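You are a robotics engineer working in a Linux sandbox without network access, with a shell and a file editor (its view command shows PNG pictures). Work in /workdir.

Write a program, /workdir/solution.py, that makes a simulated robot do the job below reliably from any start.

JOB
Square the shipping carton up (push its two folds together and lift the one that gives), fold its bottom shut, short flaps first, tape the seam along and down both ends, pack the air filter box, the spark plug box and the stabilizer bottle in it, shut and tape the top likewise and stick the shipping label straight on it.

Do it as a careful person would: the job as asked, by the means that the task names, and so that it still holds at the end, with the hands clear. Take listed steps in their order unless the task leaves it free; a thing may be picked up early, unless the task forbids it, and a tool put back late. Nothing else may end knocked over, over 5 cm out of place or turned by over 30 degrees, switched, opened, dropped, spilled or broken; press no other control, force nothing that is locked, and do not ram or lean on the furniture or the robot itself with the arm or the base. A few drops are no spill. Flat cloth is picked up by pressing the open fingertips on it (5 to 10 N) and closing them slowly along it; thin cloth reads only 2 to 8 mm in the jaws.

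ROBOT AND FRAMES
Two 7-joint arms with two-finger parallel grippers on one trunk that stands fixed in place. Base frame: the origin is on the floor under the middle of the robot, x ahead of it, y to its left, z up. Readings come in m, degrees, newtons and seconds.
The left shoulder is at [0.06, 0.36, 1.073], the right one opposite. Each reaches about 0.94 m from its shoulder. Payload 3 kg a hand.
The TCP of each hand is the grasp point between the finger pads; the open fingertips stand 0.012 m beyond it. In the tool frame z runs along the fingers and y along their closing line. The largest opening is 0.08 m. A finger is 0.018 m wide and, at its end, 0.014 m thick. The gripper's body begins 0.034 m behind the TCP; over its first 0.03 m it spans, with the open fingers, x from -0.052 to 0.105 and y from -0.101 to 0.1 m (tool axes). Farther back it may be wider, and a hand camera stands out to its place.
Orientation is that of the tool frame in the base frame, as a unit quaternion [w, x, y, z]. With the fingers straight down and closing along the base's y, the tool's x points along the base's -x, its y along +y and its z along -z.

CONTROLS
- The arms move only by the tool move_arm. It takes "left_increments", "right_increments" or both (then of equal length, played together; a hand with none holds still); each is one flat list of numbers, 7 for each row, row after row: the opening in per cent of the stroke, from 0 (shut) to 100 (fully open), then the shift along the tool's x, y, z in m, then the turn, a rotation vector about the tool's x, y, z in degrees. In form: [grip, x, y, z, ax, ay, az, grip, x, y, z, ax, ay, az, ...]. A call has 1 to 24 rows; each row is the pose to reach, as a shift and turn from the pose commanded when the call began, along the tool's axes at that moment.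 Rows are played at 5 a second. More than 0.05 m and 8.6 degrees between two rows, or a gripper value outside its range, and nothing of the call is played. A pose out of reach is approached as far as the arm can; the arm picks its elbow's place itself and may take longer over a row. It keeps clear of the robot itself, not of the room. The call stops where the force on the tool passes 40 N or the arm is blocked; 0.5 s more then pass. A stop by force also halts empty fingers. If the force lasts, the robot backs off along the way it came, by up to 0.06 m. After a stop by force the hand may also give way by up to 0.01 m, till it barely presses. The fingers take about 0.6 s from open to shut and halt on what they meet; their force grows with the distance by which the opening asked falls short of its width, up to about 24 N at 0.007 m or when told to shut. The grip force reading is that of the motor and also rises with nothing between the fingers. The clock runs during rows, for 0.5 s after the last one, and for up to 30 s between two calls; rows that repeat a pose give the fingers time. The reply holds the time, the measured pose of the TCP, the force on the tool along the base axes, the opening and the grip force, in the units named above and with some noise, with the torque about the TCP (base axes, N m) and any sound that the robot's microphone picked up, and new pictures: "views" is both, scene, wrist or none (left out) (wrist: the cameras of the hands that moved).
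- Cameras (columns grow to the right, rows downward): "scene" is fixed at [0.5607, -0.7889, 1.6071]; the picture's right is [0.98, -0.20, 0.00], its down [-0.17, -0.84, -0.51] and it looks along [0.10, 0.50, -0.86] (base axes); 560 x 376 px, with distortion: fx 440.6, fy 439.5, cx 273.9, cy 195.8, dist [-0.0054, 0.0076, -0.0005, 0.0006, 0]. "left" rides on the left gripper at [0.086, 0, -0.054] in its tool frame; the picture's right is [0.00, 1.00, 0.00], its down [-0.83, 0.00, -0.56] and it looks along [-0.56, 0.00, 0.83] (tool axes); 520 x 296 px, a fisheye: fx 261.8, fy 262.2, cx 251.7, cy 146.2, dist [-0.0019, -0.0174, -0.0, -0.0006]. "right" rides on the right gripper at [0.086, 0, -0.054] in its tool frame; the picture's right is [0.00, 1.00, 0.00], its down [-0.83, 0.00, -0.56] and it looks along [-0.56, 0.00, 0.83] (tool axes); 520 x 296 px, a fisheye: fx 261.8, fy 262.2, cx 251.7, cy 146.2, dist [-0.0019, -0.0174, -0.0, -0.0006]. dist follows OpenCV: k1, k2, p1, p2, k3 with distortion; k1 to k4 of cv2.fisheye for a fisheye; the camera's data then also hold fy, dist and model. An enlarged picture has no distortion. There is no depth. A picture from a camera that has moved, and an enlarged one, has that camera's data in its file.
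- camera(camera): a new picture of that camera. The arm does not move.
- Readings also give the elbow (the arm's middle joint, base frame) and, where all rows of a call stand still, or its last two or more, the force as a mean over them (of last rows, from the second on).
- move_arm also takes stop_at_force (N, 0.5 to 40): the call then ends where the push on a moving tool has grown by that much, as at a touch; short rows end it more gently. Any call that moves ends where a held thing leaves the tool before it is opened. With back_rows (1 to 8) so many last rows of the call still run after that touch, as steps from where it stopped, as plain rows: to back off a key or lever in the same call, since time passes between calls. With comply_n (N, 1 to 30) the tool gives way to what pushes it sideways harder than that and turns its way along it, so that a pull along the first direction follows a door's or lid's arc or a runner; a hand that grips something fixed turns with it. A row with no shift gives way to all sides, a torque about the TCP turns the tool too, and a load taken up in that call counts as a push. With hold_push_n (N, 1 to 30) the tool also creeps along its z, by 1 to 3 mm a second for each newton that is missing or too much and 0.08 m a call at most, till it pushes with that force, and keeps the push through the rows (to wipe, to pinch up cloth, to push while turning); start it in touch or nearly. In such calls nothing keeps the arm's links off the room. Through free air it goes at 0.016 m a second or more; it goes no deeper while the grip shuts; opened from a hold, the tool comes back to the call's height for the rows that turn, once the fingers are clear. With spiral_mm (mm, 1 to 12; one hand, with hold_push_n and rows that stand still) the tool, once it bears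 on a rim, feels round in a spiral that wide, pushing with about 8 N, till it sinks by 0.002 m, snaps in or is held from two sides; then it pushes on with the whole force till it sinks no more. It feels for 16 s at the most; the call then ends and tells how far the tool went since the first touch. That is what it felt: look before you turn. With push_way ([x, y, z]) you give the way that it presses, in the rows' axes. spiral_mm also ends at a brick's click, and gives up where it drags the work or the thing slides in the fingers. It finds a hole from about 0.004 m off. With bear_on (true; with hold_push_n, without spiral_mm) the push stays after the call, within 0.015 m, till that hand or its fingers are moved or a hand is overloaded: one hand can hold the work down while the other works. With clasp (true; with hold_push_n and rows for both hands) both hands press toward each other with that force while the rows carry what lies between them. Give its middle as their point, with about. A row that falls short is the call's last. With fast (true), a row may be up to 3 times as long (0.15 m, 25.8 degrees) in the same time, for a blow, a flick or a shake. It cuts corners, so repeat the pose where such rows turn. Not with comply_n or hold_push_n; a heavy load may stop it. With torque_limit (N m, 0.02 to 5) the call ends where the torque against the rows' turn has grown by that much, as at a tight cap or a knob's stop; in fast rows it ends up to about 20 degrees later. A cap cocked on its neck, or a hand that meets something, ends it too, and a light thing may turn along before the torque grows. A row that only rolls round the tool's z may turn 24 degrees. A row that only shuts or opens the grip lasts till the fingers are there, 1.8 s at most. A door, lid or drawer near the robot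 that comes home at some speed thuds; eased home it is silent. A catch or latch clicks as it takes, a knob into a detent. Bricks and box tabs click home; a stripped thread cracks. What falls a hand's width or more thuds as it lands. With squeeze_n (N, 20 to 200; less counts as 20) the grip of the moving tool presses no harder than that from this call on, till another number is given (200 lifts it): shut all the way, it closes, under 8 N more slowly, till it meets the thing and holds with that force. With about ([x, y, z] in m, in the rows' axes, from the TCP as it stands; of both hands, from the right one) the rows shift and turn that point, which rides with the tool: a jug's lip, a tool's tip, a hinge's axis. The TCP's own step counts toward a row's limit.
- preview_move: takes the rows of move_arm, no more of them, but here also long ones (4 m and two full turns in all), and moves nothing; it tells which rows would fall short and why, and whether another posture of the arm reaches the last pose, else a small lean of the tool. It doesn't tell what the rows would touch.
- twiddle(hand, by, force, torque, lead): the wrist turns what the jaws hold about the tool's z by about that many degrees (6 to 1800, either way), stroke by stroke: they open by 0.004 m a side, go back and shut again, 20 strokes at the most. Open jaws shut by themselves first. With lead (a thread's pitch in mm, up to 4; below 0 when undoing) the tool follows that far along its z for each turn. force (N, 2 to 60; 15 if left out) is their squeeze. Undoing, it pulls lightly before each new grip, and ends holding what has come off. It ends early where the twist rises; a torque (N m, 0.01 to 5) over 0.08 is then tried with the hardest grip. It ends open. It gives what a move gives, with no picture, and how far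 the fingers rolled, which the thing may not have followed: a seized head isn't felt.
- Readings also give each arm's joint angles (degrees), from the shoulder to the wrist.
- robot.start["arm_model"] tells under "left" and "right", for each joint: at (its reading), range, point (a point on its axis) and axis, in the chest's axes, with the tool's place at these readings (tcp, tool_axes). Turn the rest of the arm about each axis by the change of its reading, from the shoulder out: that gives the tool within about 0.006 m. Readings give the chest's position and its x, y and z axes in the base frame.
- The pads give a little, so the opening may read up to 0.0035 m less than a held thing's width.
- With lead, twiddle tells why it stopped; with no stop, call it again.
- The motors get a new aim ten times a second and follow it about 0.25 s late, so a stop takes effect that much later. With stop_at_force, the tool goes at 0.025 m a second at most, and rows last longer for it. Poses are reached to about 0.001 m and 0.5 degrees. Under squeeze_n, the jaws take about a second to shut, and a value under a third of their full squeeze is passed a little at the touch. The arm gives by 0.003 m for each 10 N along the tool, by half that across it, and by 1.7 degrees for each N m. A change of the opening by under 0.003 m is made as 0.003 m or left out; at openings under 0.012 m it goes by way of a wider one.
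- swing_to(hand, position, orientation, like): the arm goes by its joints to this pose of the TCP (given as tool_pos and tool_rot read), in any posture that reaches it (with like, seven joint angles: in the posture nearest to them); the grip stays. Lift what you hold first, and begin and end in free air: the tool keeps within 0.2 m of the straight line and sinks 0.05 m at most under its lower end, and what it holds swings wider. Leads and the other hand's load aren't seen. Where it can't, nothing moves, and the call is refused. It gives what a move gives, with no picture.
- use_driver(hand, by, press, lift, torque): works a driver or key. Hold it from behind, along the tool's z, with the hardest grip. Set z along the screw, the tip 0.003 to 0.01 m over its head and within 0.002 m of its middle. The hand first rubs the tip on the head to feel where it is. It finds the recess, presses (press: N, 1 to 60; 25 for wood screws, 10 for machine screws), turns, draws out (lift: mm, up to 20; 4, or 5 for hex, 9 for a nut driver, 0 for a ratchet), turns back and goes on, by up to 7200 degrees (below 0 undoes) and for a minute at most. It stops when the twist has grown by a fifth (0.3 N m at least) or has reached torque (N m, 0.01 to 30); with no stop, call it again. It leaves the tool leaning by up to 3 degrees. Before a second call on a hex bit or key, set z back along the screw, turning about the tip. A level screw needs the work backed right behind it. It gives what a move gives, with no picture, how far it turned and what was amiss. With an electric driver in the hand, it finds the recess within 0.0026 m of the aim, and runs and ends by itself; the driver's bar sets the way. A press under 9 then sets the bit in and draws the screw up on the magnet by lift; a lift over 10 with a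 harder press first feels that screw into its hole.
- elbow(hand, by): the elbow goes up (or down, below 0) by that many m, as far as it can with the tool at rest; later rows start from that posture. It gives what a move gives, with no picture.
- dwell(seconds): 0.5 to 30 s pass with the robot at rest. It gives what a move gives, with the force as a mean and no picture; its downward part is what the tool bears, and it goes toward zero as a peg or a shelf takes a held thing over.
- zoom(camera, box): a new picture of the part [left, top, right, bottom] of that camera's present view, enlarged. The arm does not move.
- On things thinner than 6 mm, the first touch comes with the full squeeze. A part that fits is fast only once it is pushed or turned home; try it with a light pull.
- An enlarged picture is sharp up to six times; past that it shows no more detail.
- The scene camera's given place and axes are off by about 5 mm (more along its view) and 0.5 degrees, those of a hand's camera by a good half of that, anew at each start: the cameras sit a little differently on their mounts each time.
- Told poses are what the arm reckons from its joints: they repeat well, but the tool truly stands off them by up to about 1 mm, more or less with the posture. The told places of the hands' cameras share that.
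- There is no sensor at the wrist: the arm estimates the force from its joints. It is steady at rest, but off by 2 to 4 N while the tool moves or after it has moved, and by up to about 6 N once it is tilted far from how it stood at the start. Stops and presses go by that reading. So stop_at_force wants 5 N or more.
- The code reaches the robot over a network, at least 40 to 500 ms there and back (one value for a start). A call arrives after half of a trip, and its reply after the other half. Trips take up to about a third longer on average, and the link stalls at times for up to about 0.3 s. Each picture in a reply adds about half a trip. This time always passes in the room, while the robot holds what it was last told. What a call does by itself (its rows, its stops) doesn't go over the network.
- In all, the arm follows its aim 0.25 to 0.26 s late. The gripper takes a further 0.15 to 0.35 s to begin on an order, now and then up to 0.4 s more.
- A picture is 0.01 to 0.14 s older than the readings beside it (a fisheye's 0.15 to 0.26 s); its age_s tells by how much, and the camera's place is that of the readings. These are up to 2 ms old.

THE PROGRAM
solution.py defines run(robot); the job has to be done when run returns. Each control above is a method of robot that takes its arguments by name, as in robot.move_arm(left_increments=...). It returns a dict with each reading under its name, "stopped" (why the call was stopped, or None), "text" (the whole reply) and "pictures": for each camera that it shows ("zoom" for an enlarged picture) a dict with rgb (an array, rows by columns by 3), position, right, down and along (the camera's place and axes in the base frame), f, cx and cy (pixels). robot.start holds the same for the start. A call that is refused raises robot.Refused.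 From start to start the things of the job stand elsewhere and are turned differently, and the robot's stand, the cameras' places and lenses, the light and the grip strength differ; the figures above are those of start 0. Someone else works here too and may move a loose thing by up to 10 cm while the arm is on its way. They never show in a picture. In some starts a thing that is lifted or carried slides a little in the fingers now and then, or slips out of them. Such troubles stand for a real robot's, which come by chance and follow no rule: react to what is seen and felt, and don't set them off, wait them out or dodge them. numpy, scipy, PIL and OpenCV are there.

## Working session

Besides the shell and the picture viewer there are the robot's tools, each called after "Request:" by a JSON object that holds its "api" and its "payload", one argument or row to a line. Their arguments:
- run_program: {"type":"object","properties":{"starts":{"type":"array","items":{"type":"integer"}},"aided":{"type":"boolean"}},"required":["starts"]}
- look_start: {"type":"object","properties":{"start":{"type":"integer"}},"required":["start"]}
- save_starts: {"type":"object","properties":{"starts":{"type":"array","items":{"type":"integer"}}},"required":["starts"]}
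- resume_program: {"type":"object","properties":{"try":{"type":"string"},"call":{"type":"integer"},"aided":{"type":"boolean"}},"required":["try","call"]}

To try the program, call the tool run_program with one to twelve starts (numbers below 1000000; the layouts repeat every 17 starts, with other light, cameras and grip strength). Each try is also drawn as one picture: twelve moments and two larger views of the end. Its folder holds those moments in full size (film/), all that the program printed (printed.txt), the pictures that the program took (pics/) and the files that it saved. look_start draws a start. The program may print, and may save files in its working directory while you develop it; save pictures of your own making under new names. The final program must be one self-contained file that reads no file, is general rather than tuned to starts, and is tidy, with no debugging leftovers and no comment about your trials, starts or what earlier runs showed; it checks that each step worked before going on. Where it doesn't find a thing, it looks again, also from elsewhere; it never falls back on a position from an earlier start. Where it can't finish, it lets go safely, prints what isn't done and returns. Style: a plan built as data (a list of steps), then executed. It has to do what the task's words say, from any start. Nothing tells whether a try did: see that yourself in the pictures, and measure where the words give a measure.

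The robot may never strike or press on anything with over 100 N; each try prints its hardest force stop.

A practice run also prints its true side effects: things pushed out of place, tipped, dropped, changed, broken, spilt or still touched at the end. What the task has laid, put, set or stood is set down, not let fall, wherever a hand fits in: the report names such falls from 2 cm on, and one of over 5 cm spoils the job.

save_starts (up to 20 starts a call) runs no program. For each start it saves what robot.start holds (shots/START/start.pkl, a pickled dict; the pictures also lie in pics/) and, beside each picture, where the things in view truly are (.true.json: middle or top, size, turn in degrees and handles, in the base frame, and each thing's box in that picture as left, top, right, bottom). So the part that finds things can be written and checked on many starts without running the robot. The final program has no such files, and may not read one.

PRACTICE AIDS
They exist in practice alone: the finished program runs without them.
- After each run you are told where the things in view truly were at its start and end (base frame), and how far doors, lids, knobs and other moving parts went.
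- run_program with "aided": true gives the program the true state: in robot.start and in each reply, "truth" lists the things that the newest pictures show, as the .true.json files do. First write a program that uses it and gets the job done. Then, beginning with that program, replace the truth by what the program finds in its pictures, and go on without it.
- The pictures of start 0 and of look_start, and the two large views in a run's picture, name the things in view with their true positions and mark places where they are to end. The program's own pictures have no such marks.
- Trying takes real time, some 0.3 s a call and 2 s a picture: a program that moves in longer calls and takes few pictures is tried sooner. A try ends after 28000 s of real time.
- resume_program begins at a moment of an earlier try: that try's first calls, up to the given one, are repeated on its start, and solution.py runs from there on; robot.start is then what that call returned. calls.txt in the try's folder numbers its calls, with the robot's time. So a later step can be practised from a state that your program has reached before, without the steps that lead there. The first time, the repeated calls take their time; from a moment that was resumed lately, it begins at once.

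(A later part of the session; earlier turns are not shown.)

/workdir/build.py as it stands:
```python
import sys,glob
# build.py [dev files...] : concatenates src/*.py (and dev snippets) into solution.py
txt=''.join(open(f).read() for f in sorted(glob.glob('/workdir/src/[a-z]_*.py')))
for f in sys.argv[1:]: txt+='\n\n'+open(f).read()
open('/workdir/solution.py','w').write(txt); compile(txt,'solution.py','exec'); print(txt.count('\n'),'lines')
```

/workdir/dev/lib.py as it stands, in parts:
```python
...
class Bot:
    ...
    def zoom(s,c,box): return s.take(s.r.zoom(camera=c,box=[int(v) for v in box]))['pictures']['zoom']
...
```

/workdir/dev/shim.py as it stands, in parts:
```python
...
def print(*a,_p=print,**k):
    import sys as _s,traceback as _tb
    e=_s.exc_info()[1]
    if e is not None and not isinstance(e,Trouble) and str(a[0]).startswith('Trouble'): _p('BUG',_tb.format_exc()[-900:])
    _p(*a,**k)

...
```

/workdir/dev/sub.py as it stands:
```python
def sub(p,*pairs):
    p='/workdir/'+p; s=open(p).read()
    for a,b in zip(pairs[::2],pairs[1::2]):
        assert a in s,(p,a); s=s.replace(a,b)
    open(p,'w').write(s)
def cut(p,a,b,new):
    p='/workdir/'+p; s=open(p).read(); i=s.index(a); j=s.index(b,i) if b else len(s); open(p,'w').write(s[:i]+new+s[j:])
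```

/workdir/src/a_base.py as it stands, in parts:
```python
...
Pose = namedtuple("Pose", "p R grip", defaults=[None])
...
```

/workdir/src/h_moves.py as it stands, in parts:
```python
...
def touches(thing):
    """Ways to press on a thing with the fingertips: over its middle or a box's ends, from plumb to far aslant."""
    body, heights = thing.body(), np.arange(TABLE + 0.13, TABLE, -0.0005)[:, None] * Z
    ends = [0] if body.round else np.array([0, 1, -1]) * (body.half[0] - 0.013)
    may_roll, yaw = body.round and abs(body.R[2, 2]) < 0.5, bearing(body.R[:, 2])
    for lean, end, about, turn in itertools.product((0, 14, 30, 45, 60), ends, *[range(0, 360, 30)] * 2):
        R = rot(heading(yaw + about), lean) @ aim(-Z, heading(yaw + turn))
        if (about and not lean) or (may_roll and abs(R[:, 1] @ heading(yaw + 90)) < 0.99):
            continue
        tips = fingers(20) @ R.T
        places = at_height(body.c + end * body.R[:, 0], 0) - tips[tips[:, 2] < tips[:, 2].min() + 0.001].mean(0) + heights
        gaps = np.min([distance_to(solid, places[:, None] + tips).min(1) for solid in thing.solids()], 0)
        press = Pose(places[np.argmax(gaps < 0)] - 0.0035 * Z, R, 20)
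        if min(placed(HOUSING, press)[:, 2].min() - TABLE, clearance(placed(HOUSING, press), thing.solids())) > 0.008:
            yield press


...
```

Request:
{"api": "resume_program", "payload": {
  "try": "109_start85",
  "call": 429
}}

```text
start 85: the program ran to its end; ended at 1054 s after 4 calls; force stops 0; side effects: pk carton front top is still touched; pk gun is still touched; picture: runs/114_start85/film.png
truly, at the start (base frame, m): shipping carton middle [0.63, -0.319, 0.742], turned -74.0 degrees; air filter box middle [0.607, -0.07, 0.756], turned -45.0 degrees; shipping carton inside top [0.587, -0.332, 0.818], turned -74.0 degrees; spark plug box middle [0.814, -0.211, 0.753], turned -126.0 degrees; stabilizer bottle middle [0.684, 0.096, 0.779], turned -14.0 degrees; shipping label middle [0.725, -0.084, 0.815], turned -94.0 degrees; label feeder middle [0.751, -0.086, 0.777], turned -94.0 degrees; shipping carton back bottom flap middle [0.586, -0.488, 0.751], turned to 0.0 degrees (shut 90.0, open 0.0); shipping carton front bottom flap middle [0.544, -0.344, 0.742], turned to 0.0 degrees (shut 90.0, open 0.0); shipping carton right bottom flap middle [0.6, -0.521, 0.744], turned to -0.0 degrees (shut 90.0, open 0.0); shipping carton left bottom flap middle [0.538, -0.309, 0.748], turned to 0.0 degrees (shut 90.0, open 0.0); shipping carton back wall middle [0.671, -0.463, 0.751], turned to 178.0 degrees (shut 90.0, open 0.0); shipping carton right wall middle [0.681, -0.497, 0.744], turned to 2.0 degrees (shut 90.0, open 0.0); shipping carton left wall middle [0.62, -0.286, 0.748], turned to 2.0 degrees (shut 90.0, open 0.0); shipping carton back top flap middle [0.757, -0.439, 0.751], turned to 0.0 degrees (shut 90.0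, open 0.0); shipping carton left top flap middle [0.702, -0.262, 0.748], turned to 0.0 degrees (shut 90.0, open 0.0)
truly, at the end (base frame, m): shipping carton middle [0.637, -0.216, 0.792], turned 0.0 degrees; shipping label middle [0.725, -0.084, 0.815], turned -94.0 degrees; shipping carton front top flap middle [0.637, -0.254, 0.843], turned to 90.3 degrees (shut 90.0, open 0.0); red tape gun middle [0.416, -0.293, 0.917], turned 0.0 degrees; shipping carton left top flap middle [0.564, -0.293, 0.839], turned to 90.0 degrees (shut 90.0, open 0.0); shipping carton back top flap middle [0.638, -0.332, 0.843], turned to 90.2 degrees (shut 90.0, open 0.0); shipping carton right top flap middle [0.711, -0.292, 0.839], turned to 90.1 degrees (shut 90.0, open 0.0); shipping carton left wall middle [0.526, -0.294, 0.792], turned to 89.9 degrees (shut 90.0, open 0.0); shipping carton back wall middle [0.638, -0.37, 0.792], turned to 90.1 degrees (shut 90.0, open 0.0); shipping carton right wall middle [0.75, -0.292, 0.792], turned to 89.9 degrees (shut 90.0, open 0.0); label feeder middle [0.751, -0.086, 0.777], turned -94.0 degrees
truly, parts that move: shipping carton back bottom flap turns from 90 (shut) to 0 (open) degrees: 0 at the start, 0 to 0 on the way, 0 at the end; shipping carton front bottom flap turns from 90 (shut) to 0 (open) degrees: 0 at the start, 0 to 0 on the way, 0 at the end; shipping carton right bottom flap turns from 90 (shut) to 0 (open) degrees: -0 at the start, -0 to -0 on the way, -0 at the end; shipping carton left bottom flap turns from 90 (shut) to 0 (open) degrees: 0 at the start, 0 to 89.7 on the way, 89.7 at the end; shipping carton back wall turns from 90 (shut) to 0 (open) degrees: 178 at the start, 90.1 to 178 on the way, 90.1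 at the end; shipping carton right wall turns from 90 (shut) to 0 (open) degrees: 2 at the start, 2 to 89.9 on the way, 89.9 at the end; shipping carton left wall turns from 90 (shut) to 0 (open) degrees: 2 at the start, 2 to 89.9 on the way, 89.9 at the end; shipping carton back top flap turns from 90 (shut) to 0 (open) degrees: 0 at the start, 0 to 90.3 on the way, 90.2 at the end
1053.6 [0.3727, -0.2972, 0.9231] [-4.0, -2.0, -2.1] 0.0219 ['heard: rip']
```

```bash
cd /workdir; cp bak/solution_109.py solution.py; cat > dev/four.py <<'E'
import cv2,numpy as np,glob
run=sorted(glob.glob('/workdir/runs/*'))[-1]
f=sorted(glob.glob(run+'/pics/*.png'))[-4:]
ims=[cv2.resize(cv2.imread(x),(700,400)) for x in f]
cv2.imwrite('/workdir/v/a.png',np.vstack([np.hstack(ims[:2]),np.hstack(ims[2:])]))
E
python3 dev/four.py
```

```text
(no output)
```

View /workdir/v/a.png

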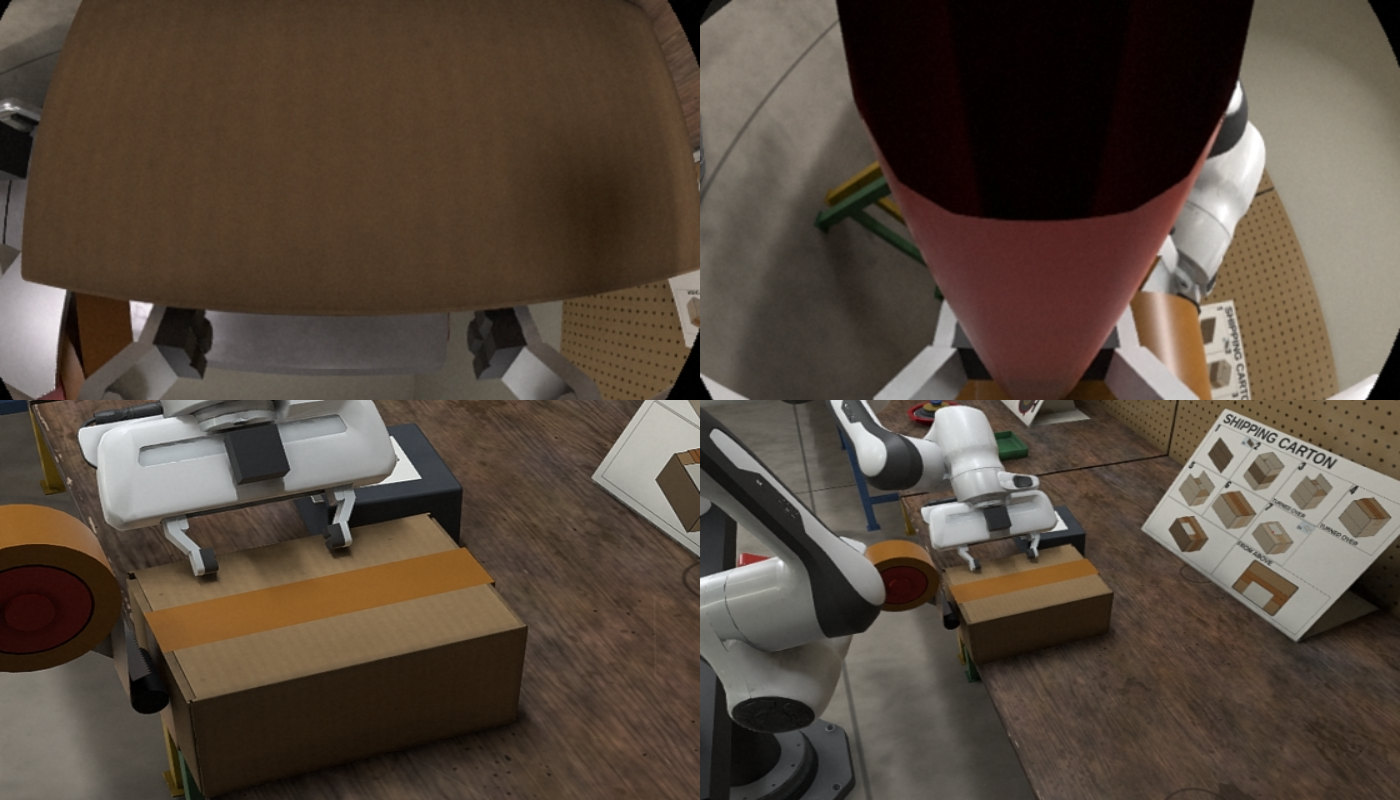

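```bash
cd /workdir && cat > solution.py <<'E'
def run(robot):
    robot.camera(camera='left'); robot.camera(camera='right'); robot.zoom(camera='scene',box=[150,90,390,250]); robot.camera(camera='scene')
E
grep -n "    def look" -A32 src/j_bench.py | cut -c1-170
```

```text
166:    def look(self, *guesses):
167-        """Find the carton, which should be in one of the guessed states, from both sides; then check the rest."""
168-        self.carton, before = guesses[0], self.carton
169-        if any(abs(guess.n[2]) > 0.9 for guess in guesses):
170-            guesses += tuple(lying(before.c, -90, skew) for skew in (2, 25, 40, 55, 70))
171-        for aside, distance in (60, 0.48), (35, 0.55), (80, 0.5):
172-            self.go_both({hand: [looking(guesses[0].c, towards, distance, 44)]
173-                          for hand, towards in zip(HANDS, (-aside, aside))}, before.bulk())
174-            for hand in HANDS:
175-                self.rig.straighten(hand)
176-            views = [self.view(hand) for hand in HANDS]
177-            behind = [view.behind(self.solids()) for view in views]
178-            share, carton = fitted_carton(behind, guesses[0])
179-            if share < SURE_OF_CARTON + 0.1:
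180-                share, carton = best_of([(share, carton), find_carton(behind, guesses, 0.13, 45)])
181-            if share > SURE_OF_CARTON:
182-                self.carton = carton
183-                self.review(views)
184-                return views
185-        self.carton = before
186-        raise Trouble("the carton is not clearly seen")
187-
188-    def review(self, views=()):
189-        """Look for the things that are in doubt, and for those that the pictures should show and don't."""
190-        for name, thing in self.things.items():
191-            clear = self.showing(name, views)
192-            if clear and name not in self.unwatched and max(thing.likeness(clear), snapped(clear, thing).likeness(clear)) < 0.45:
193-                self.doubted.add(name)
194-        for name in sorted(self.doubted):
195-            with contextlib.suppress(Trouble):
196-                self.seek(name, views)
197-                self.doubted.remove(name)
```

Request:
{"api": "resume_program", "payload": {
  "try": "109_start85",
  "call": 448
}}

```text
start 85: the program ran to its end; ended at 1094 s after 4 calls; force stops 0; side effects: none; picture: runs/115_start85/film.png
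truly, at the start (base frame, m): shipping carton middle [0.63, -0.319, 0.742], turned -74.0 degrees; air filter box middle [0.607, -0.07, 0.756], turned -45.0 degrees; shipping carton inside top [0.587, -0.332, 0.818], turned -74.0 degrees; spark plug box middle [0.814, -0.211, 0.753], turned -126.0 degrees; stabilizer bottle middle [0.684, 0.096, 0.779], turned -14.0 degrees; shipping label middle [0.725, -0.084, 0.815], turned -94.0 degrees; label feeder middle [0.751, -0.086, 0.777], turned -94.0 degrees; shipping carton back bottom flap middle [0.586, -0.488, 0.751], turned to 0.0 degrees (shut 90.0, open 0.0); shipping carton front bottom flap middle [0.544, -0.344, 0.742], turned to 0.0 degrees (shut 90.0, open 0.0); shipping carton right bottom flap middle [0.6, -0.521, 0.744], turned to -0.0 degrees (shut 90.0, open 0.0); shipping carton left bottom flap middle [0.538, -0.309, 0.748], turned to 0.0 degrees (shut 90.0, open 0.0); shipping carton back wall middle [0.671, -0.463, 0.751], turned to 178.0 degrees (shut 90.0, open 0.0); shipping carton right wall middle [0.681, -0.497, 0.744], turned to 2.0 degrees (shut 90.0, open 0.0); shipping carton left wall middle [0.62, -0.286, 0.748], turned to 2.0 degrees (shut 90.0, open 0.0); shipping carton back top flap middle [0.757, -0.439, 0.751], turned to 0.0 degrees (shut 90.0, open 0.0); shipping carton left top flap middle [0.702, -0.262, 0.748], turned to 0.0 degrees (shut 90.0, open 0.0)
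truly, at the end (base frame, m): shipping carton middle [0.637, -0.216, 0.792], turned 0.0 degrees; shipping label middle [0.725, -0.084, 0.815], turned -94.0 degrees; red tape gun middle [0.756, -0.692, 0.769], turned 14.0 degrees; shipping carton front top flap middle [0.637, -0.254, 0.843], turned to 90.3 degrees (shut 90.0, open 0.0); shipping carton left top flap middle [0.564, -0.293, 0.839], turned to 90.0 degrees (shut 90.0, open 0.0); shipping carton left wall middle [0.526, -0.294, 0.792], turned to 89.9 degrees (shut 90.0, open 0.0); shipping carton back top flap middle [0.638, -0.332, 0.843], turned to 90.2 degrees (shut 90.0, open 0.0); shipping carton right top flap middle [0.711, -0.292, 0.839], turned to 90.1 degrees (shut 90.0, open 0.0); label feeder middle [0.751, -0.086, 0.777], turned -94.0 degrees; shipping carton back wall middle [0.638, -0.37, 0.792], turned to 90.1 degrees (shut 90.0, open 0.0); shipping carton right wall middle [0.749, -0.292, 0.792], turned to 89.9 degrees (shut 90.0, open 0.0); shipping carton back bottom flap middle [0.638, -0.332, 0.742], turned to 90.0 degrees (shut 90.0, open 0.0)
truly, parts that move: shipping carton back bottom flap turns from 90 (shut) to 0 (open) degrees: 0 at the start, 0 to 90 on the way, 90 at the end; shipping carton front bottom flap turns from 90 (shut) to 0 (open) degrees: 0 at the start, 0 to 0 on the way, 0 at the end; shipping carton right bottom flap turns from 90 (shut) to 0 (open) degrees: -0 at the start, -0 to -0 on the way, -0 at the end; shipping carton left bottom flap turns from 90 (shut) to 0 (open) degrees: 0 at the start, 0 to 0 on the way, 0 at the end; shipping carton back wall turns from 90 (shut) to 0 (open) degrees: 178 at the start, 90.1 to 178 on the way, 90.1 at the end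; shipping carton right wall turns from 90 (shut) to 0 (open) degrees: 2 at the start, 2 to 89.9 on the way, 89.9 at the end; shipping carton left wall turns from 90 (shut) to 0 (open) degrees: 2 at the start, 2 to 89.9 on the way, 89.9 at the end; shipping carton back top flap turns from 90 (shut) to 0 (open) degrees: 0 at the start, 0 to 90.2 on the way, 90.2 at the end
```

```bash
cd /workdir && cp bak/solution_109.py solution.py; python3 dev/four.py; ls runs/115*/pics
```

```text
503_right.json
503_right.png
504_left.json
504_left.png
505_right.json
505_right.png
506_zoom.json
506_zoom.png
507_scene.json
507_scene.png
```

View /workdir/v/a.png

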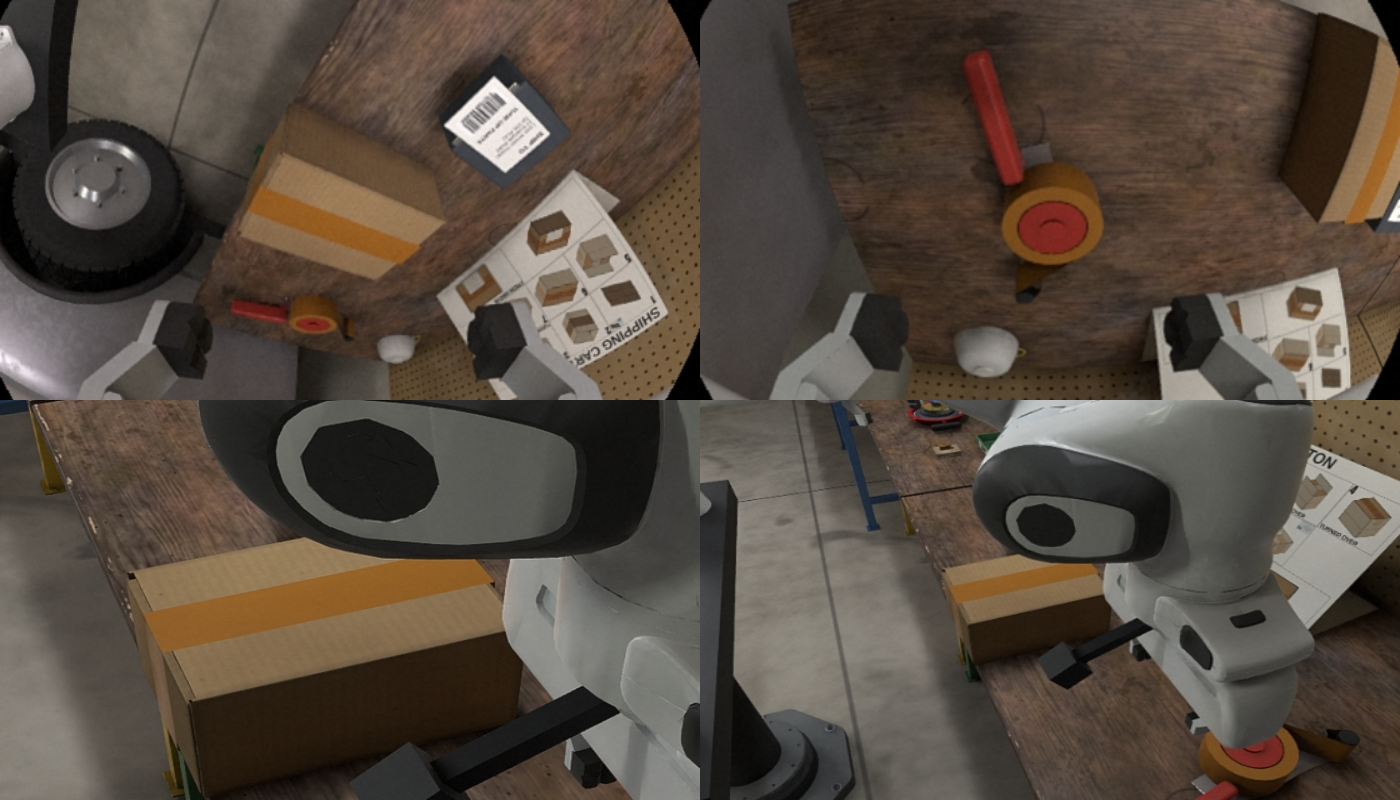

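```bash
cd /workdir && cat > solution.py <<'E'
def run(robot):
    r=robot.start
    print(r['clock'],r['right_tool_pos'],r['right_ft_force'],r['right_finger_gap'],[l for l in r['text'].splitlines() if l.startswith('heard')])
    robot.zoom(camera='scene',box=[150,90,330,220])
E
```

```text
(no output)
```

Request:
{"api": "resume_program", "payload": {
  "try": "109_start85",
  "call": 423
}}

```text
start 85: the program ran to its end; ended at 1045 s after 1 calls; force stops 0; side effects: pk carton front top is still touched; pk gun is still touched; picture: runs/116_start85/film.png
truly, at the start (base frame, m): shipping carton middle [0.63, -0.319, 0.742], turned -74.0 degrees; air filter box middle [0.607, -0.07, 0.756], turned -45.0 degrees; shipping carton inside top [0.587, -0.332, 0.818], turned -74.0 degrees; spark plug box middle [0.814, -0.211, 0.753], turned -126.0 degrees; stabilizer bottle middle [0.684, 0.096, 0.779], turned -14.0 degrees; shipping label middle [0.725, -0.084, 0.815], turned -94.0 degrees; label feeder middle [0.751, -0.086, 0.777], turned -94.0 degrees; shipping carton back bottom flap middle [0.586, -0.488, 0.751], turned to 0.0 degrees (shut 90.0, open 0.0); shipping carton front bottom flap middle [0.544, -0.344, 0.742], turned to 0.0 degrees (shut 90.0, open 0.0); shipping carton right bottom flap middle [0.6, -0.521, 0.744], turned to -0.0 degrees (shut 90.0, open 0.0); shipping carton left bottom flap middle [0.538, -0.309, 0.748], turned to 0.0 degrees (shut 90.0, open 0.0); shipping carton back wall middle [0.671, -0.463, 0.751], turned to 178.0 degrees (shut 90.0, open 0.0); shipping carton right wall middle [0.681, -0.497, 0.744], turned to 2.0 degrees (shut 90.0, open 0.0); shipping carton left wall middle [0.62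, -0.286, 0.748], turned to 2.0 degrees (shut 90.0, open 0.0); shipping carton back top flap middle [0.757, -0.439, 0.751], turned to 0.0 degrees (shut 90.0, open 0.0); shipping carton left top flap middle [0.702, -0.262, 0.748], turned to 0.0 degrees (shut 90.0, open 0.0)
truly, at the end (base frame, m): shipping carton middle [0.637, -0.216, 0.792], turned 0.0 degrees; shipping label middle [0.725, -0.084, 0.815], turned -94.0 degrees; shipping carton front top flap middle [0.637, -0.254, 0.843], turned to 90.3 degrees (shut 90.0, open 0.0); red tape gun middle [0.41, -0.293, 0.95], turned -1.0 degrees; shipping carton left top flap middle [0.564, -0.293, 0.839], turned to 90.0 degrees (shut 90.0, open 0.0); shipping carton back top flap middle [0.638, -0.332, 0.843], turned to 90.2 degrees (shut 90.0, open 0.0); shipping carton right top flap middle [0.711, -0.292, 0.839], turned to 90.1 degrees (shut 90.0, open 0.0); shipping carton left wall middle [0.526, -0.294, 0.792], turned to 89.9 degrees (shut 90.0, open 0.0); shipping carton left bottom flap middle [0.564, -0.294, 0.745], turned to 89.7 degrees (shut 90.0, open 0.0); shipping carton back wall middle [0.638, -0.37, 0.792], turned to 90.1 degrees (shut 90.0, open 0.0); shipping carton right wall middle [0.75, -0.292, 0.792], turned to 89.9 degrees (shut 90.0, open 0.0); label feeder middle [0.751, -0.086, 0.777], turned -94.0 degrees
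truly, parts that move: shipping carton back bottom flap turns from 90 (shut) to 0 (open) degrees: 0 at the start, 0 to 0 on the way, 0 at the end; shipping carton front bottom flap turns from 90 (shut) to 0 (open) degrees: 0 at the start, 0 to 0 on the way, 0 at the end; shipping carton right bottom flap turns from 90 (shut) to 0 (open) degrees: -0 at the start, -0 to -0 on the way, -0 at the end; shipping carton left bottom flap turns from 90 (shut) to 0 (open) degrees: 0 at the start, 0 to 89.7 on the way, 89.7 at the end; shipping carton back wall turns from 90 (shut) to 0 (open) degrees: 178 at the start, 90.1 to 178 on the way, 90.1 at the end; shipping carton right wall turns from 90 (shut) to 0 (open) degrees: 2 at the start, 2 to 89.9 on the way, 89.9 at the end; shipping carton left wall turns from 90 (shut) to 0 (open) degrees: 2 at the start, 2 to 89.9 on the way, 89.9 at the end; shipping carton back top flap turns from 90 (shut) to 0 (open) degrees: 0 at the start, 0 to 90.3 on the way, 90.2 at the end
1044.6 [0.3672, -0.297, 0.9549] [2.4, -1.4, -4.2] 0.0219 []
```

Request:
{"api": "resume_program", "payload": {
  "try": "109_start85",
  "call": 418
}}

```text
start 85: the program ran to its end; ended at 1024 s after 1 calls; force stops 0; side effects: pk carton back top is still touched; pk carton front top is still touched; pk gun is still touched; picture: runs/117_start85/film.png
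truly, at the start (base frame, m): shipping carton middle [0.63, -0.319, 0.742], turned -74.0 degrees; air filter box middle [0.607, -0.07, 0.756], turned -45.0 degrees; shipping carton inside top [0.587, -0.332, 0.818], turned -74.0 degrees; spark plug box middle [0.814, -0.211, 0.753], turned -126.0 degrees; stabilizer bottle middle [0.684, 0.096, 0.779], turned -14.0 degrees; shipping label middle [0.725, -0.084, 0.815], turned -94.0 degrees; label feeder middle [0.751, -0.086, 0.777], turned -94.0 degrees; shipping carton back bottom flap middle [0.586, -0.488, 0.751], turned to 0.0 degrees (shut 90.0, open 0.0); shipping carton front bottom flap middle [0.544, -0.344, 0.742], turned to 0.0 degrees (shut 90.0, open 0.0); shipping carton right bottom flap middle [0.6, -0.521, 0.744], turned to -0.0 degrees (shut 90.0, open 0.0); shipping carton left bottom flap middle [0.538, -0.309, 0.748], turned to 0.0 degrees (shut 90.0, open 0.0); shipping carton back wall middle [0.671, -0.463, 0.751], turned to 178.0 degrees (shut 90.0, open 0.0); shipping carton right wall middle [0.681, -0.497, 0.744], turned to 2.0 degrees (shut 90.0, open 0.0); shipping carton left wall middle [0.62, -0.286, 0.748], turned to 2.0 degrees (shut 90.0, open 0.0); shipping carton back top flap middle [0.757, -0.439, 0.751], turned to 0.0 degrees (shut 90.0, open 0.0); shipping carton left top flap middle [0.702, -0.262, 0.748], turned to 0.0 degrees (shut 90.0, open 0.0)
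truly, at the end (base frame, m): shipping carton middle [0.637, -0.216, 0.792], turned 0.0 degrees; shipping carton left top flap middle [0.564, -0.294, 0.839], turned to 90.0 degrees (shut 90.0, open 0.0); red tape gun middle [0.669, -0.294, 1.005], turned -2.0 degrees; shipping carton left wall middle [0.526, -0.294, 0.792], turned to 89.9 degrees (shut 90.0, open 0.0); shipping carton back top flap middle [0.638, -0.332, 0.843], turned to 90.3 degrees (shut 90.0, open 0.0); shipping carton front top flap middle [0.637, -0.254, 0.843], turned to 90.3 degrees (shut 90.0, open 0.0); shipping carton left bottom flap middle [0.564, -0.294, 0.745], turned to 89.7 degrees (shut 90.0, open 0.0); shipping carton back wall middle [0.638, -0.37, 0.792], turned to 90.1 degrees (shut 90.0, open 0.0); shipping carton right top flap middle [0.711, -0.293, 0.839], turned to 90.0 degrees (shut 90.0, open 0.0); shipping carton right wall middle [0.75, -0.292, 0.792], turned to 89.9 degrees (shut 90.0, open 0.0); label feeder middle [0.751, -0.086, 0.777], turned -94.0 degrees
truly, parts that move: shipping carton back bottom flap turns from 90 (shut) to 0 (open) degrees: 0 at the start, 0 to 0 on the way, 0 at the end; shipping carton front bottom flap turns from 90 (shut) to 0 (open) degrees: 0 at the start, 0 to 0 on the way, 0 at the end; shipping carton right bottom flap turns from 90 (shut) to 0 (open) degrees: -0 at the start, -0 to -0 on the way, -0 at the end; shipping carton left bottom flap turns from 90 (shut) to 0 (open) degrees: 0 at the start, 0 to 89.7 on the way, 89.7 at the end; shipping carton back wall turns from 90 (shut) to 0 (open) degrees: 178 at the start, 90.1 to 178 on the way, 90.1 at the end; shipping carton right wall turns from 90 (shut) to 0 (open) degrees: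 2 at the start, 2 to 89.9 on the way, 89.9 at the end; shipping carton left wall turns from 90 (shut) to 0 (open) degrees: 2 at the start, 2 to 89.9 on the way, 89.9 at the end; shipping carton back top flap turns from 90 (shut) to 0 (open) degrees: 0 at the start, 0 to 90.3 on the way, 90.3 at the end
1023.9 [0.6445, -0.2979, 1.0415] [3.2, -0.8, 7.9] 0.0219 ['heard: rip, rip, rip']
```

```bash
cd /workdir && cp bak/solution_109.py solution.py; python3 - <<'E'
import cv2,numpy as np,glob
ims=[cv2.resize(cv2.imread(sorted(glob.glob(f'runs/{r}*/pics/*zoom.png'))[-1]),(720,520)) for r in (117,116)]
cv2.imwrite('v/a.png',np.hstack(ims))
E
```

```text
(no output)
```

View /workdir/v/a.png

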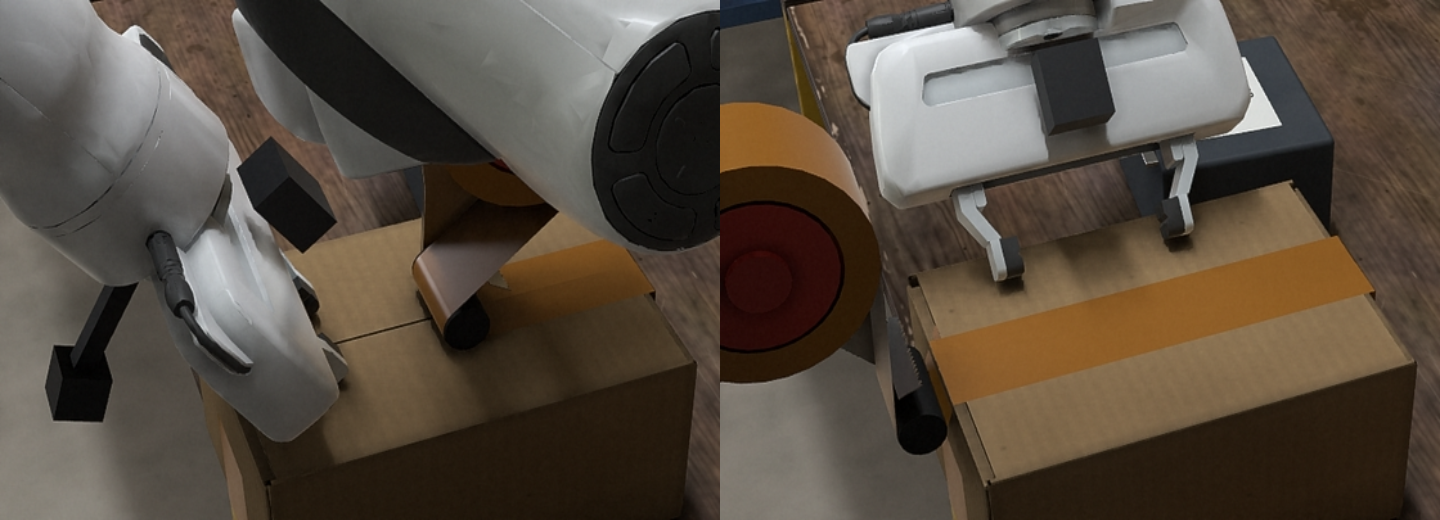

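```bash
cd /workdir && python3 - <<'E'
exec(open('dev/sub.py').read())
sub('src/h_moves.py','press = Pose(places[np.argmax(gaps < 0)] - 0.0035 * Z, R, 20)','press = Pose(places[np.argmax(gaps < 0)] - (0.0035 if thing.name in GOODS else 0.0045) * Z, R, 20)')
E
python3 build.py; python3 - <<'E'
import ast,re,collections
t=open('solution.py').read(); tree=ast.parse(t); cnt=collections.Counter(re.findall(r'[A-Za-z_]\w*',t))
names=set()
for n in ast.walk(tree):
    if isinstance(n,(ast.FunctionDef,ast.ClassDef)): names.add(n.name)
    if isinstance(n,ast.Name) and isinstance(n.ctx,ast.Store): names.add(n.id)
    if isinstance(n,ast.Attribute) and isinstance(n.ctx,ast.Store): names.add(n.attr)
    if isinstance(n,ast.alias): names.add((n.asname or n.name).split('.')[0])
    if isinstance(n,ast.arg): names.add(n.arg)
print('unused',[n for n in names if cnt[n]<2]); print(max(map(len,t.splitlines())))
print([l for l in t.splitlines() if re.search(r'\bopen\(|pickle|truth|imwrite|\.save\(|print\(|trial|debug|TODO',l)])
E
rm -rf bak/src_118; cp -r src bak/src_118; cp solution.py bak/solution_118.py
```

```text
2453 lines
unused []
134
['                print("Not done:", "; ".join(step.goal for step in plan[i:]))', '        print("Done.")', '                print(f"Trouble with \'{step.goal}\': {trouble}")']
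```

Request:
{"api": "run_program", "payload": {
  "starts": [80,81,82,84,86,87]
}}

```text
start 80: the program ran to its end; ended at 1245 s after 456 calls; force stops 0; side effects: none; picture: runs/118_start80/film.png
truly, at the start (base frame, m): shipping carton middle [0.656, -0.221, 0.742], turned -93.0 degrees; air filter box middle [0.631, 0.018, 0.756], turned 40.0 degrees; shipping carton inside top [0.611, -0.218, 0.818], turned -93.0 degrees; spark plug box middle [0.736, 0.008, 0.753], turned 86.0 degrees; stabilizer bottle middle [0.81, 0.176, 0.779], turned -146.0 degrees; shipping label middle [0.83, 0.04, 0.815], turned -90.0 degrees; shipping carton front bottom flap middle [0.567, -0.216, 0.742], turned to 0.0 degrees (shut 90.0, open 0.0); shipping carton left bottom flap middle [0.573, -0.181, 0.748], turned to 0.0 degrees (shut 90.0, open 0.0); shipping carton back bottom flap middle [0.559, -0.366, 0.751], turned to 0.0 degrees (shut 90.0, open 0.0); shipping carton right bottom flap middle [0.562, -0.401, 0.744], turned to -0.0 degrees (shut 90.0, open 0.0); shipping carton left wall middle [0.657, -0.185, 0.748], turned to 2.0 degrees (shut 90.0, open 0.0); shipping carton back wall middle [0.648, -0.37, 0.751], turned to 178.0 degrees (shut 90.0, open 0.0); shipping carton right wall middle [0.646, -0.405, 0.744], turned to 2.0 degrees (shut 90.0, open 0.0); shipping carton left top flap middle [0.742, -0.19, 0.748], turned to 0.0 degrees (shut 90.0, open 0.0); shipping carton front top flap middle [0.744, -0.225, 0.742], turned to 0.0 degrees (shut 90.0, open 0.0); shipping carton back top flap middle [0.737, -0.375, 0.751], turned to 0.0 degrees (shut 90.0, open 0.0)
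truly, at the end (base frame, m): shipping carton middle [0.654, -0.156, 0.792], turned 5.0 degrees; shipping label middle [0.658, -0.197, 0.845], turned -85.0 degrees; pawl block middle [0.69, 0.515, 0.748], turned -90.0 degrees
truly, parts that move: shipping carton front bottom flap turns from 90 (shut) to 0 (open) degrees: 0 at the start, -1.1 to 90.3 on the way, 90 at the end; shipping carton left bottom flap turns from 90 (shut) to 0 (open) degrees: 0 at the start, 0 to 141.3 on the way, 89.7 at the end; shipping carton back bottom flap turns from 90 (shut) to 0 (open) degrees: 0 at the start, -0.9 to 90.3 on the way, 90 at the end; shipping carton right bottom flap turns from 90 (shut) to 0 (open) degrees: -0 at the start, -0 to 140.4 on the way, 89.7 at the end; shipping carton left wall turns from 90 (shut) to 0 (open) degrees: 2 at the start, 2 to 135 on the way, 89.7 at the end; shipping carton back wall turns from 90 (shut) to 0 (open) degrees: 178 at the start, 45 to 178 on the way, 90.3 at the end; shipping carton right wall turns from 90 (shut) to 0 (open) degrees: 2 at the start, 2 to 135 on the way, 89.7 at the end; shipping carton left top flap turns from 90 (shut) to 0 (open) degrees: 0 at the start, -83.1 to 140.7 on the way, 90 at the end
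Done.

start 81: the program ran to its end; ended at 1171 s after 470 calls; force stops 0; side effects: none; picture: runs/118_start81/film.png
truly, at the start (base frame, m): shipping carton middle [0.729, -0.2, 0.742], turned -116.0 degrees; air filter box middle [0.641, 0.086, 0.756], turned 139.0 degrees; shipping carton inside top [0.688, -0.18, 0.818], turned -116.0 degrees; spark plug box middle [0.743, 0.154, 0.753], turned 82.0 degrees; stabilizer bottle middle [0.605, 0.204, 0.779], turned 166.0 degrees; shipping label middle [0.903, 0.078, 0.815], turned -116.0 degrees; shipping carton back bottom flap middle [0.583, -0.296, 0.751], turned to 0.0 degrees (shut 90.0, open 0.0); shipping carton right bottom flap middle [0.572, -0.329, 0.744], turned to -0.0 degrees (shut 90.0, open 0.0); shipping carton front bottom flap middle [0.649, -0.161, 0.742], turned to 0.0 degrees (shut 90.0, open 0.0); shipping carton left bottom flap middle [0.667, -0.131, 0.748], turned to 0.0 degrees (shut 90.0, open 0.0); shipping carton back wall middle [0.663, -0.335, 0.751], turned to 178.0 degrees (shut 90.0, open 0.0); shipping carton left wall middle [0.744, -0.168, 0.748], turned to 2.0 degrees (shut 90.0, open 0.0); shipping carton back top flap middle [0.743, -0.373, 0.751], turned to 0.0 degrees (shut 90.0, open 0.0); shipping carton front top flap middle [0.809, -0.238, 0.742], turned to 0.0 degrees (shut 90.0, open 0.0); shipping carton left top flap middle [0.82, -0.205, 0.748], turned to 0.0 degrees (shut 90.0, open 0.0)
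truly, at the end (base frame, m): shipping carton middle [0.655, -0.152, 0.792], turned 4.0 degrees; shipping label middle [0.662, -0.193, 0.845], turned -86.0 degrees
truly, parts that move: shipping carton back bottom flap turns from 90 (shut) to 0 (open) degrees: 0 at the start, 0 to 90.3 on the way, 90 at the end; shipping carton right bottom flap turns from 90 (shut) to 0 (open) degrees: -0 at the start, -0 to 141.4 on the way, 89.7 at the end; shipping carton front bottom flap turns from 90 (shut) to 0 (open) degrees: 0 at the start, -0.8 to 90.3 on the way, 90 at the end; shipping carton left bottom flap turns from 90 (shut) to 0 (open) degrees: 0 at the start, 0 to 141.4 on the way, 89.7 at the end; shipping carton back wall turns from 90 (shut) to 0 (open) degrees: 178 at the start, 45.2 to 178 on the way, 90.2 at the end; shipping carton left wall turns from 90 (shut) to 0 (open) degrees: 2 at the start, 2 to 134.8 on the way, 89.8 at the end; shipping carton back top flap turns from 90 (shut) to 0 (open) degrees: 0 at the start, -87.4 to 90.3 on the way, 90.2 at the end; shipping carton front top flap turns from 90 (shut) to 0 (open) degrees: 0 at the start, -86.6 to 90.3 on the way, 90.3 at the end
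Trouble with 'lay the flat carton straight': could not lay the flat carton straight
Done.

start 82: the program ran to its end; ended at 1288 s after 460 calls; force stops 0; side effects: none; picture: runs/118_start82/film.png
truly, at the start (base frame, m): shipping carton middle [0.665, -0.193, 0.742], turned -93.0 degrees; air filter box middle [0.626, 0.103, 0.756], turned 55.0 degrees; shipping carton inside top [0.62, -0.191, 0.818], turned -93.0 degrees; spark plug box middle [0.751, 0.049, 0.753], turned 20.0 degrees; stabilizer bottle middle [0.834, 0.151, 0.779], turned 73.0 degrees; shipping label middle [0.865, 0.033, 0.815], turned -108.0 degrees; shipping carton back bottom flap middle [0.568, -0.338, 0.751], turned to 0.0 degrees (shut 90.0, open 0.0); shipping carton right bottom flap middle [0.571, -0.374, 0.744], turned to -0.0 degrees (shut 90.0, open 0.0); shipping carton front bottom flap middle [0.576, -0.189, 0.742], turned to 0.0 degrees (shut 90.0, open 0.0); shipping carton back wall middle [0.657, -0.343, 0.751], turned to 178.0 degrees (shut 90.0, open 0.0); shipping carton left bottom flap middle [0.581, -0.154, 0.748], turned to 0.0 degrees (shut 90.0, open 0.0); shipping carton right wall middle [0.655, -0.378, 0.744], turned to 2.0 degrees (shut 90.0, open 0.0); shipping carton left wall middle [0.666, -0.158, 0.748], turned to 2.0 degrees (shut 90.0, open 0.0); shipping carton back top flap middle [0.746, -0.347, 0.751], turned to 0.0 degrees (shut 90.0, open 0.0); shipping carton right top flap middle [0.74, -0.382, 0.744], turned to -0.0 degrees (shut 90.0, open 0.0)
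truly, at the end (base frame, m): shipping carton middle [0.65, -0.157, 0.792], turned 5.0 degrees; shipping label middle [0.654, -0.199, 0.845], turned -85.0 degrees
truly, parts that move: shipping carton back bottom flap turns from 90 (shut) to 0 (open) degrees: 0 at the start, 0 to 90.3 on the way, 90 at the end; shipping carton right bottom flap turns from 90 (shut) to 0 (open) degrees: -0 at the start, -0 to 142.8 on the way, 89.7 at the end; shipping carton front bottom flap turns from 90 (shut) to 0 (open) degrees: 0 at the start, -0.4 to 90.3 on the way, 90 at the end; shipping carton back wall turns from 90 (shut) to 0 (open) degrees: 178 at the start, 45 to 178 on the way, 91 at the end; shipping carton left bottom flap turns from 90 (shut) to 0 (open) degrees: 0 at the start, 0 to 141.8 on the way, 89.7 at the end; shipping carton right wall turns from 90 (shut) to 0 (open) degrees: 2 at the start, 2 to 135 on the way, 89 at the end; shipping carton left wall turns from 90 (shut) to 0 (open) degrees: 2 at the start, 2 to 135 on the way, 89 at the end; shipping carton back top flap turns from 90 (shut) to 0 (open) degrees: 0 at the start, -87.6 to 90.3 on the way, 90.2 at the end
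Done.

start 84: the program ran to its end; ended at 1260 s after 464 calls; force stops 0; side effects: none; picture: runs/118_start84/film.png
truly, at the start (base frame, m): shipping carton middle [0.71, -0.23, 0.742], turned -90.0 degrees; air filter box middle [0.631, 0.077, 0.756], turned -9.0 degrees; shipping carton inside top [0.665, -0.23, 0.818], turned -90.0 degrees; spark plug box middle [0.626, -0.032, 0.753], turned -31.0 degrees; stabilizer bottle middle [0.76, 0.157, 0.779], turned -172.0 degrees; shipping label middle [0.85, 0.025, 0.815], turned -90.0 degrees; shipping carton back bottom flap middle [0.621, -0.38, 0.751], turned to 0.0 degrees (shut 90.0, open 0.0); label feeder middle [0.876, 0.025, 0.777], turned -90.0 degrees; shipping carton front bottom flap middle [0.621, -0.23, 0.742], turned to 0.0 degrees (shut 90.0, open 0.0); shipping carton right bottom flap middle [0.625, -0.415, 0.744], turned to -0.0 degrees (shut 90.0, open 0.0); shipping carton left bottom flap middle [0.625, -0.195, 0.748], turned to 0.0 degrees (shut 90.0, open 0.0); shipping carton back wall middle [0.71, -0.38, 0.751], turned to 178.0 degrees (shut 90.0, open 0.0)
truly, at the end (base frame, m): shipping carton middle [0.652, -0.151, 0.792], turned 5.0 degrees; shipping label middle [0.658, -0.194, 0.845], turned -85.0 degrees; pawl block middle [0.69, 0.515, 0.748], turned -90.0 degrees
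truly, parts that move: shipping carton back bottom flap turns from 90 (shut) to 0 (open) degrees: 0 at the start, -1.5 to 90.3 on the way, 90 at the end; shipping carton front bottom flap turns from 90 (shut) to 0 (open) degrees: 0 at the start, -2.1 to 90.3 on the way, 90 at the end; shipping carton right bottom flap turns from 90 (shut) to 0 (open) degrees: -0 at the start, -0 to 143 on the way, 89.7 at the end; shipping carton left bottom flap turns from 90 (shut) to 0 (open) degrees: 0 at the start, 0 to 140.5 on the way, 89.7 at the end; shipping carton back wall turns from 90 (shut) to 0 (open) degrees: 178 at the start, 45 to 178 on the way, 90.6 at the end; shipping carton right wall turns from 90 (shut) to 0 (open) degrees: 2 at the start, 2 to 135 on the way, 89.4 at the end; shipping carton left wall turns from 90 (shut) to 0 (open) degrees: 2 at the start, 2 to 135 on the way, 89.4 at the end; shipping carton back top flap turns from 90 (shut) to 0 (open) degrees: 0 at the start, -86.4 to 90.3 on the way, 90.2 at the end
Done.

start 86: the program ran to its end; ended at 3567 s after 961 calls; force stops 0; side effects: none; picture: runs/118_start86/film.png
truly, at the start (base frame, m): shipping carton middle [0.689, -0.224, 0.742], turned -74.0 degrees; air filter box middle [0.647, 0.08, 0.756], turned 89.0 degrees; shipping carton inside top [0.647, -0.236, 0.818], turned -74.0 degrees; spark plug box middle [0.762, 0.009, 0.753], turned 80.0 degrees; stabilizer bottle middle [0.728, 0.122, 0.779], turned 100.0 degrees; shipping label middle [0.866, 0.068, 0.815], turned -92.0 degrees; shipping carton left bottom flap middle [0.598, -0.213, 0.748], turned to 0.0 degrees (shut 90.0, open 0.0); shipping carton front bottom flap middle [0.604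, -0.248, 0.742], turned to 0.0 degrees (shut 90.0, open 0.0); shipping carton left wall middle [0.68, -0.19, 0.748], turned to 2.0 degrees (shut 90.0, open 0.0); shipping carton back bottom flap middle [0.644, -0.392, 0.751], turned to 0.0 degrees (shut 90.0, open 0.0); shipping carton right bottom flap middle [0.657, -0.425, 0.744], turned to -0.0 degrees (shut 90.0, open 0.0); shipping carton back wall middle [0.73, -0.368, 0.751], turned to 178.0 degrees (shut 90.0, open 0.0); shipping carton left top flap middle [0.762, -0.167, 0.748], turned to 0.0 degrees (shut 90.0, open 0.0); shipping carton right wall middle [0.739, -0.403, 0.744], turned to 2.0 degrees (shut 90.0, open 0.0); shipping carton front top flap middle [0.775, -0.2, 0.742], turned to 0.0 degrees (shut 90.0, open 0.0); shipping carton back top flap middle [0.815, -0.345, 0.751], turned to 0.0 degrees (shut 90.0, open 0.0)
truly, at the end (base frame, m): shipping carton middle [0.651, -0.153, 0.792], turned 6.0 degrees; shipping label middle [0.866, 0.068, 0.815], turned -92.0 degrees; red tape gun middle [0.597, -0.542, 0.786], turned 113.0 degrees; shipping carton front top flap middle [0.655, -0.191, 0.843], turned to 90.3 degrees (shut 90.0, open 0.0); shipping carton back top flap middle [0.662, -0.268, 0.843], turned to 90.2 degrees (shut 90.0, open 0.0); shipping carton left top flap middle [0.585, -0.237, 0.839], turned to 90.0 degrees (shut 90.0, open 0.0); shipping carton back wall middle [0.666, -0.306, 0.792], turned to 90.1 degrees (shut 90.0, open 0.0); shipping carton left wall middle [0.547, -0.24, 0.792], turned to 89.9 degrees (shut 90.0, open 0.0); shipping carton right top flap middle [0.732, -0.222, 0.839], turned to 90.0 degrees (shut 90.0, open 0.0); shipping carton right wall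 middle [0.77, -0.219, 0.792], turned to 89.9 degrees (shut 90.0, open 0.0)
truly, parts that move: shipping carton left bottom flap turns from 90 (shut) to 0 (open) degrees: 0 at the start, 0 to 140.8 on the way, 89.7 at the end; shipping carton front bottom flap turns from 90 (shut) to 0 (open) degrees: 0 at the start, -1.6 to 90.3 on the way, 90 at the end; shipping carton left wall turns from 90 (shut) to 0 (open) degrees: 2 at the start, 2 to 135 on the way, 89.9 at the end; shipping carton back bottom flap turns from 90 (shut) to 0 (open) degrees: 0 at the start, -0.7 to 90.3 on the way, 90 at the end; shipping carton right bottom flap turns from 90 (shut) to 0 (open) degrees: -0 at the start, -0 to 140.8 on the way, 89.7 at the end; shipping carton back wall turns from 90 (shut) to 0 (open) degrees: 178 at the start, 45 to 178 on the way, 90.1 at the end; shipping carton left top flap turns from 90 (shut) to 0 (open) degrees: 0 at the start, -83.2 to 141.2 on the way, 90 at the end; shipping carton right wall turns from 90 (shut) to 0 (open) degrees: 2 at the start, 2 to 135 on the way, 89.9 at the end
Trouble with 'lay the flat carton straight': could not lay the flat carton straight
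Trouble with 'pack the spark plug box': the hand met something at the spark plug box
Trouble with 'pack the spark plug box': the spark plug box has slid in the jaws
Trouble with 'tape the top seam': the right arm stopped short (stopped in row 22 (right hand): the held thing left the tool; the commanded pose is now the measured one)
Trouble with 'lay the label on the top': the tape gun is not in its place
Trouble with 'lay the label on the top': the tape gun is not in its place
Trouble with 'lay the label on the top': the tape gun is not in its place
Trouble with 'lay the label on the top': the tape gun is not in its place
Trouble with 'lay the label on the top': the tape gun is not in its place
Trouble with 'lay the label on the top': the tape gun is not in its place
Not done: lay the label on the top; press the label down; put the tape gun back; take the hands away

start 87: the program ran to its end; ended at 1280 s after 468 calls; force stops 0; side effects: none; picture: runs/118_start87/film.png
truly, at the start (base frame, m): shipping carton middle [0.741, -0.221, 0.742], turned -87.0 degrees; air filter box middle [0.671, 0.218, 0.756], turned -23.0 degrees; shipping carton inside top [0.696, -0.223, 0.818], turned -87.0 degrees; spark plug box middle [0.742, -0.015, 0.753], turned -103.0 degrees; stabilizer bottle middle [0.62, -0.055, 0.779], turned -74.0 degrees; shipping label middle [0.84, 0.063, 0.815], turned -73.0 degrees; shipping carton back bottom flap middle [0.659, -0.375, 0.751], turned to 0.0 degrees (shut 90.0, open 0.0); shipping carton front bottom flap middle [0.652, -0.225, 0.742], turned to 0.0 degrees (shut 90.0, open 0.0); shipping carton left bottom flap middle [0.654, -0.19, 0.748], turned to 0.0 degrees (shut 90.0, open 0.0); shipping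 carton right bottom flap middle [0.664, -0.41, 0.744], turned to -0.0 degrees (shut 90.0, open 0.0); shipping carton back wall middle [0.747, -0.371, 0.751], turned to 178.0 degrees (shut 90.0, open 0.0); shipping carton left wall middle [0.739, -0.186, 0.748], turned to 2.0 degrees (shut 90.0, open 0.0); shipping carton back top flap middle [0.836, -0.367, 0.751], turned to 0.0 degrees (shut 90.0, open 0.0); shipping carton front top flap middle [0.829, -0.217, 0.742], turned to 0.0 degrees (shut 90.0, open 0.0); shipping carton left top flap middle [0.824, -0.182, 0.748], turned to 0.0 degrees (shut 90.0, open 0.0); red tape gun middle [0.743, -0.553, 0.769], turned 16.0 degrees
truly, at the end (base frame, m): shipping carton middle [0.654, -0.154, 0.792], turned 5.0 degrees; shipping label middle [0.657, -0.196, 0.845], turned -85.0 degrees
truly, parts that move: shipping carton back bottom flap turns from 90 (shut) to 0 (open) degrees: 0 at the start, 0 to 90.3 on the way, 90 at the end; shipping carton front bottom flap turns from 90 (shut) to 0 (open) degrees: 0 at the start, -0.3 to 90.3 on the way, 90 at the end; shipping carton left bottom flap turns from 90 (shut) to 0 (open) degrees: 0 at the start, 0 to 141.4 on the way, 89.7 at the end; shipping carton right bottom flap turns from 90 (shut) to 0 (open) degrees: -0 at the start, -0 to 141.9 on the way, 89.7 at the end; shipping carton back wall turns from 90 (shut) to 0 (open) degrees: 178 at the start, 45 to 178 on the way, 90.7 at the end; shipping carton left wall turns from 90 (shut) to 0 (open) degrees: 2 at the start, 2 to 135 on the way, 89.3 at the end; shipping carton back top flap turns from 90 (shut) to 0 (open) degrees: 0 at the start, -86.1 to 90.3 on the way, 90.2 at the end; shipping carton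 front top flap turns from 90 (shut) to 0 (open) degrees: 0 at the start, -88.2 to 90.3 on the way, 90.3 at the end
Done.
```

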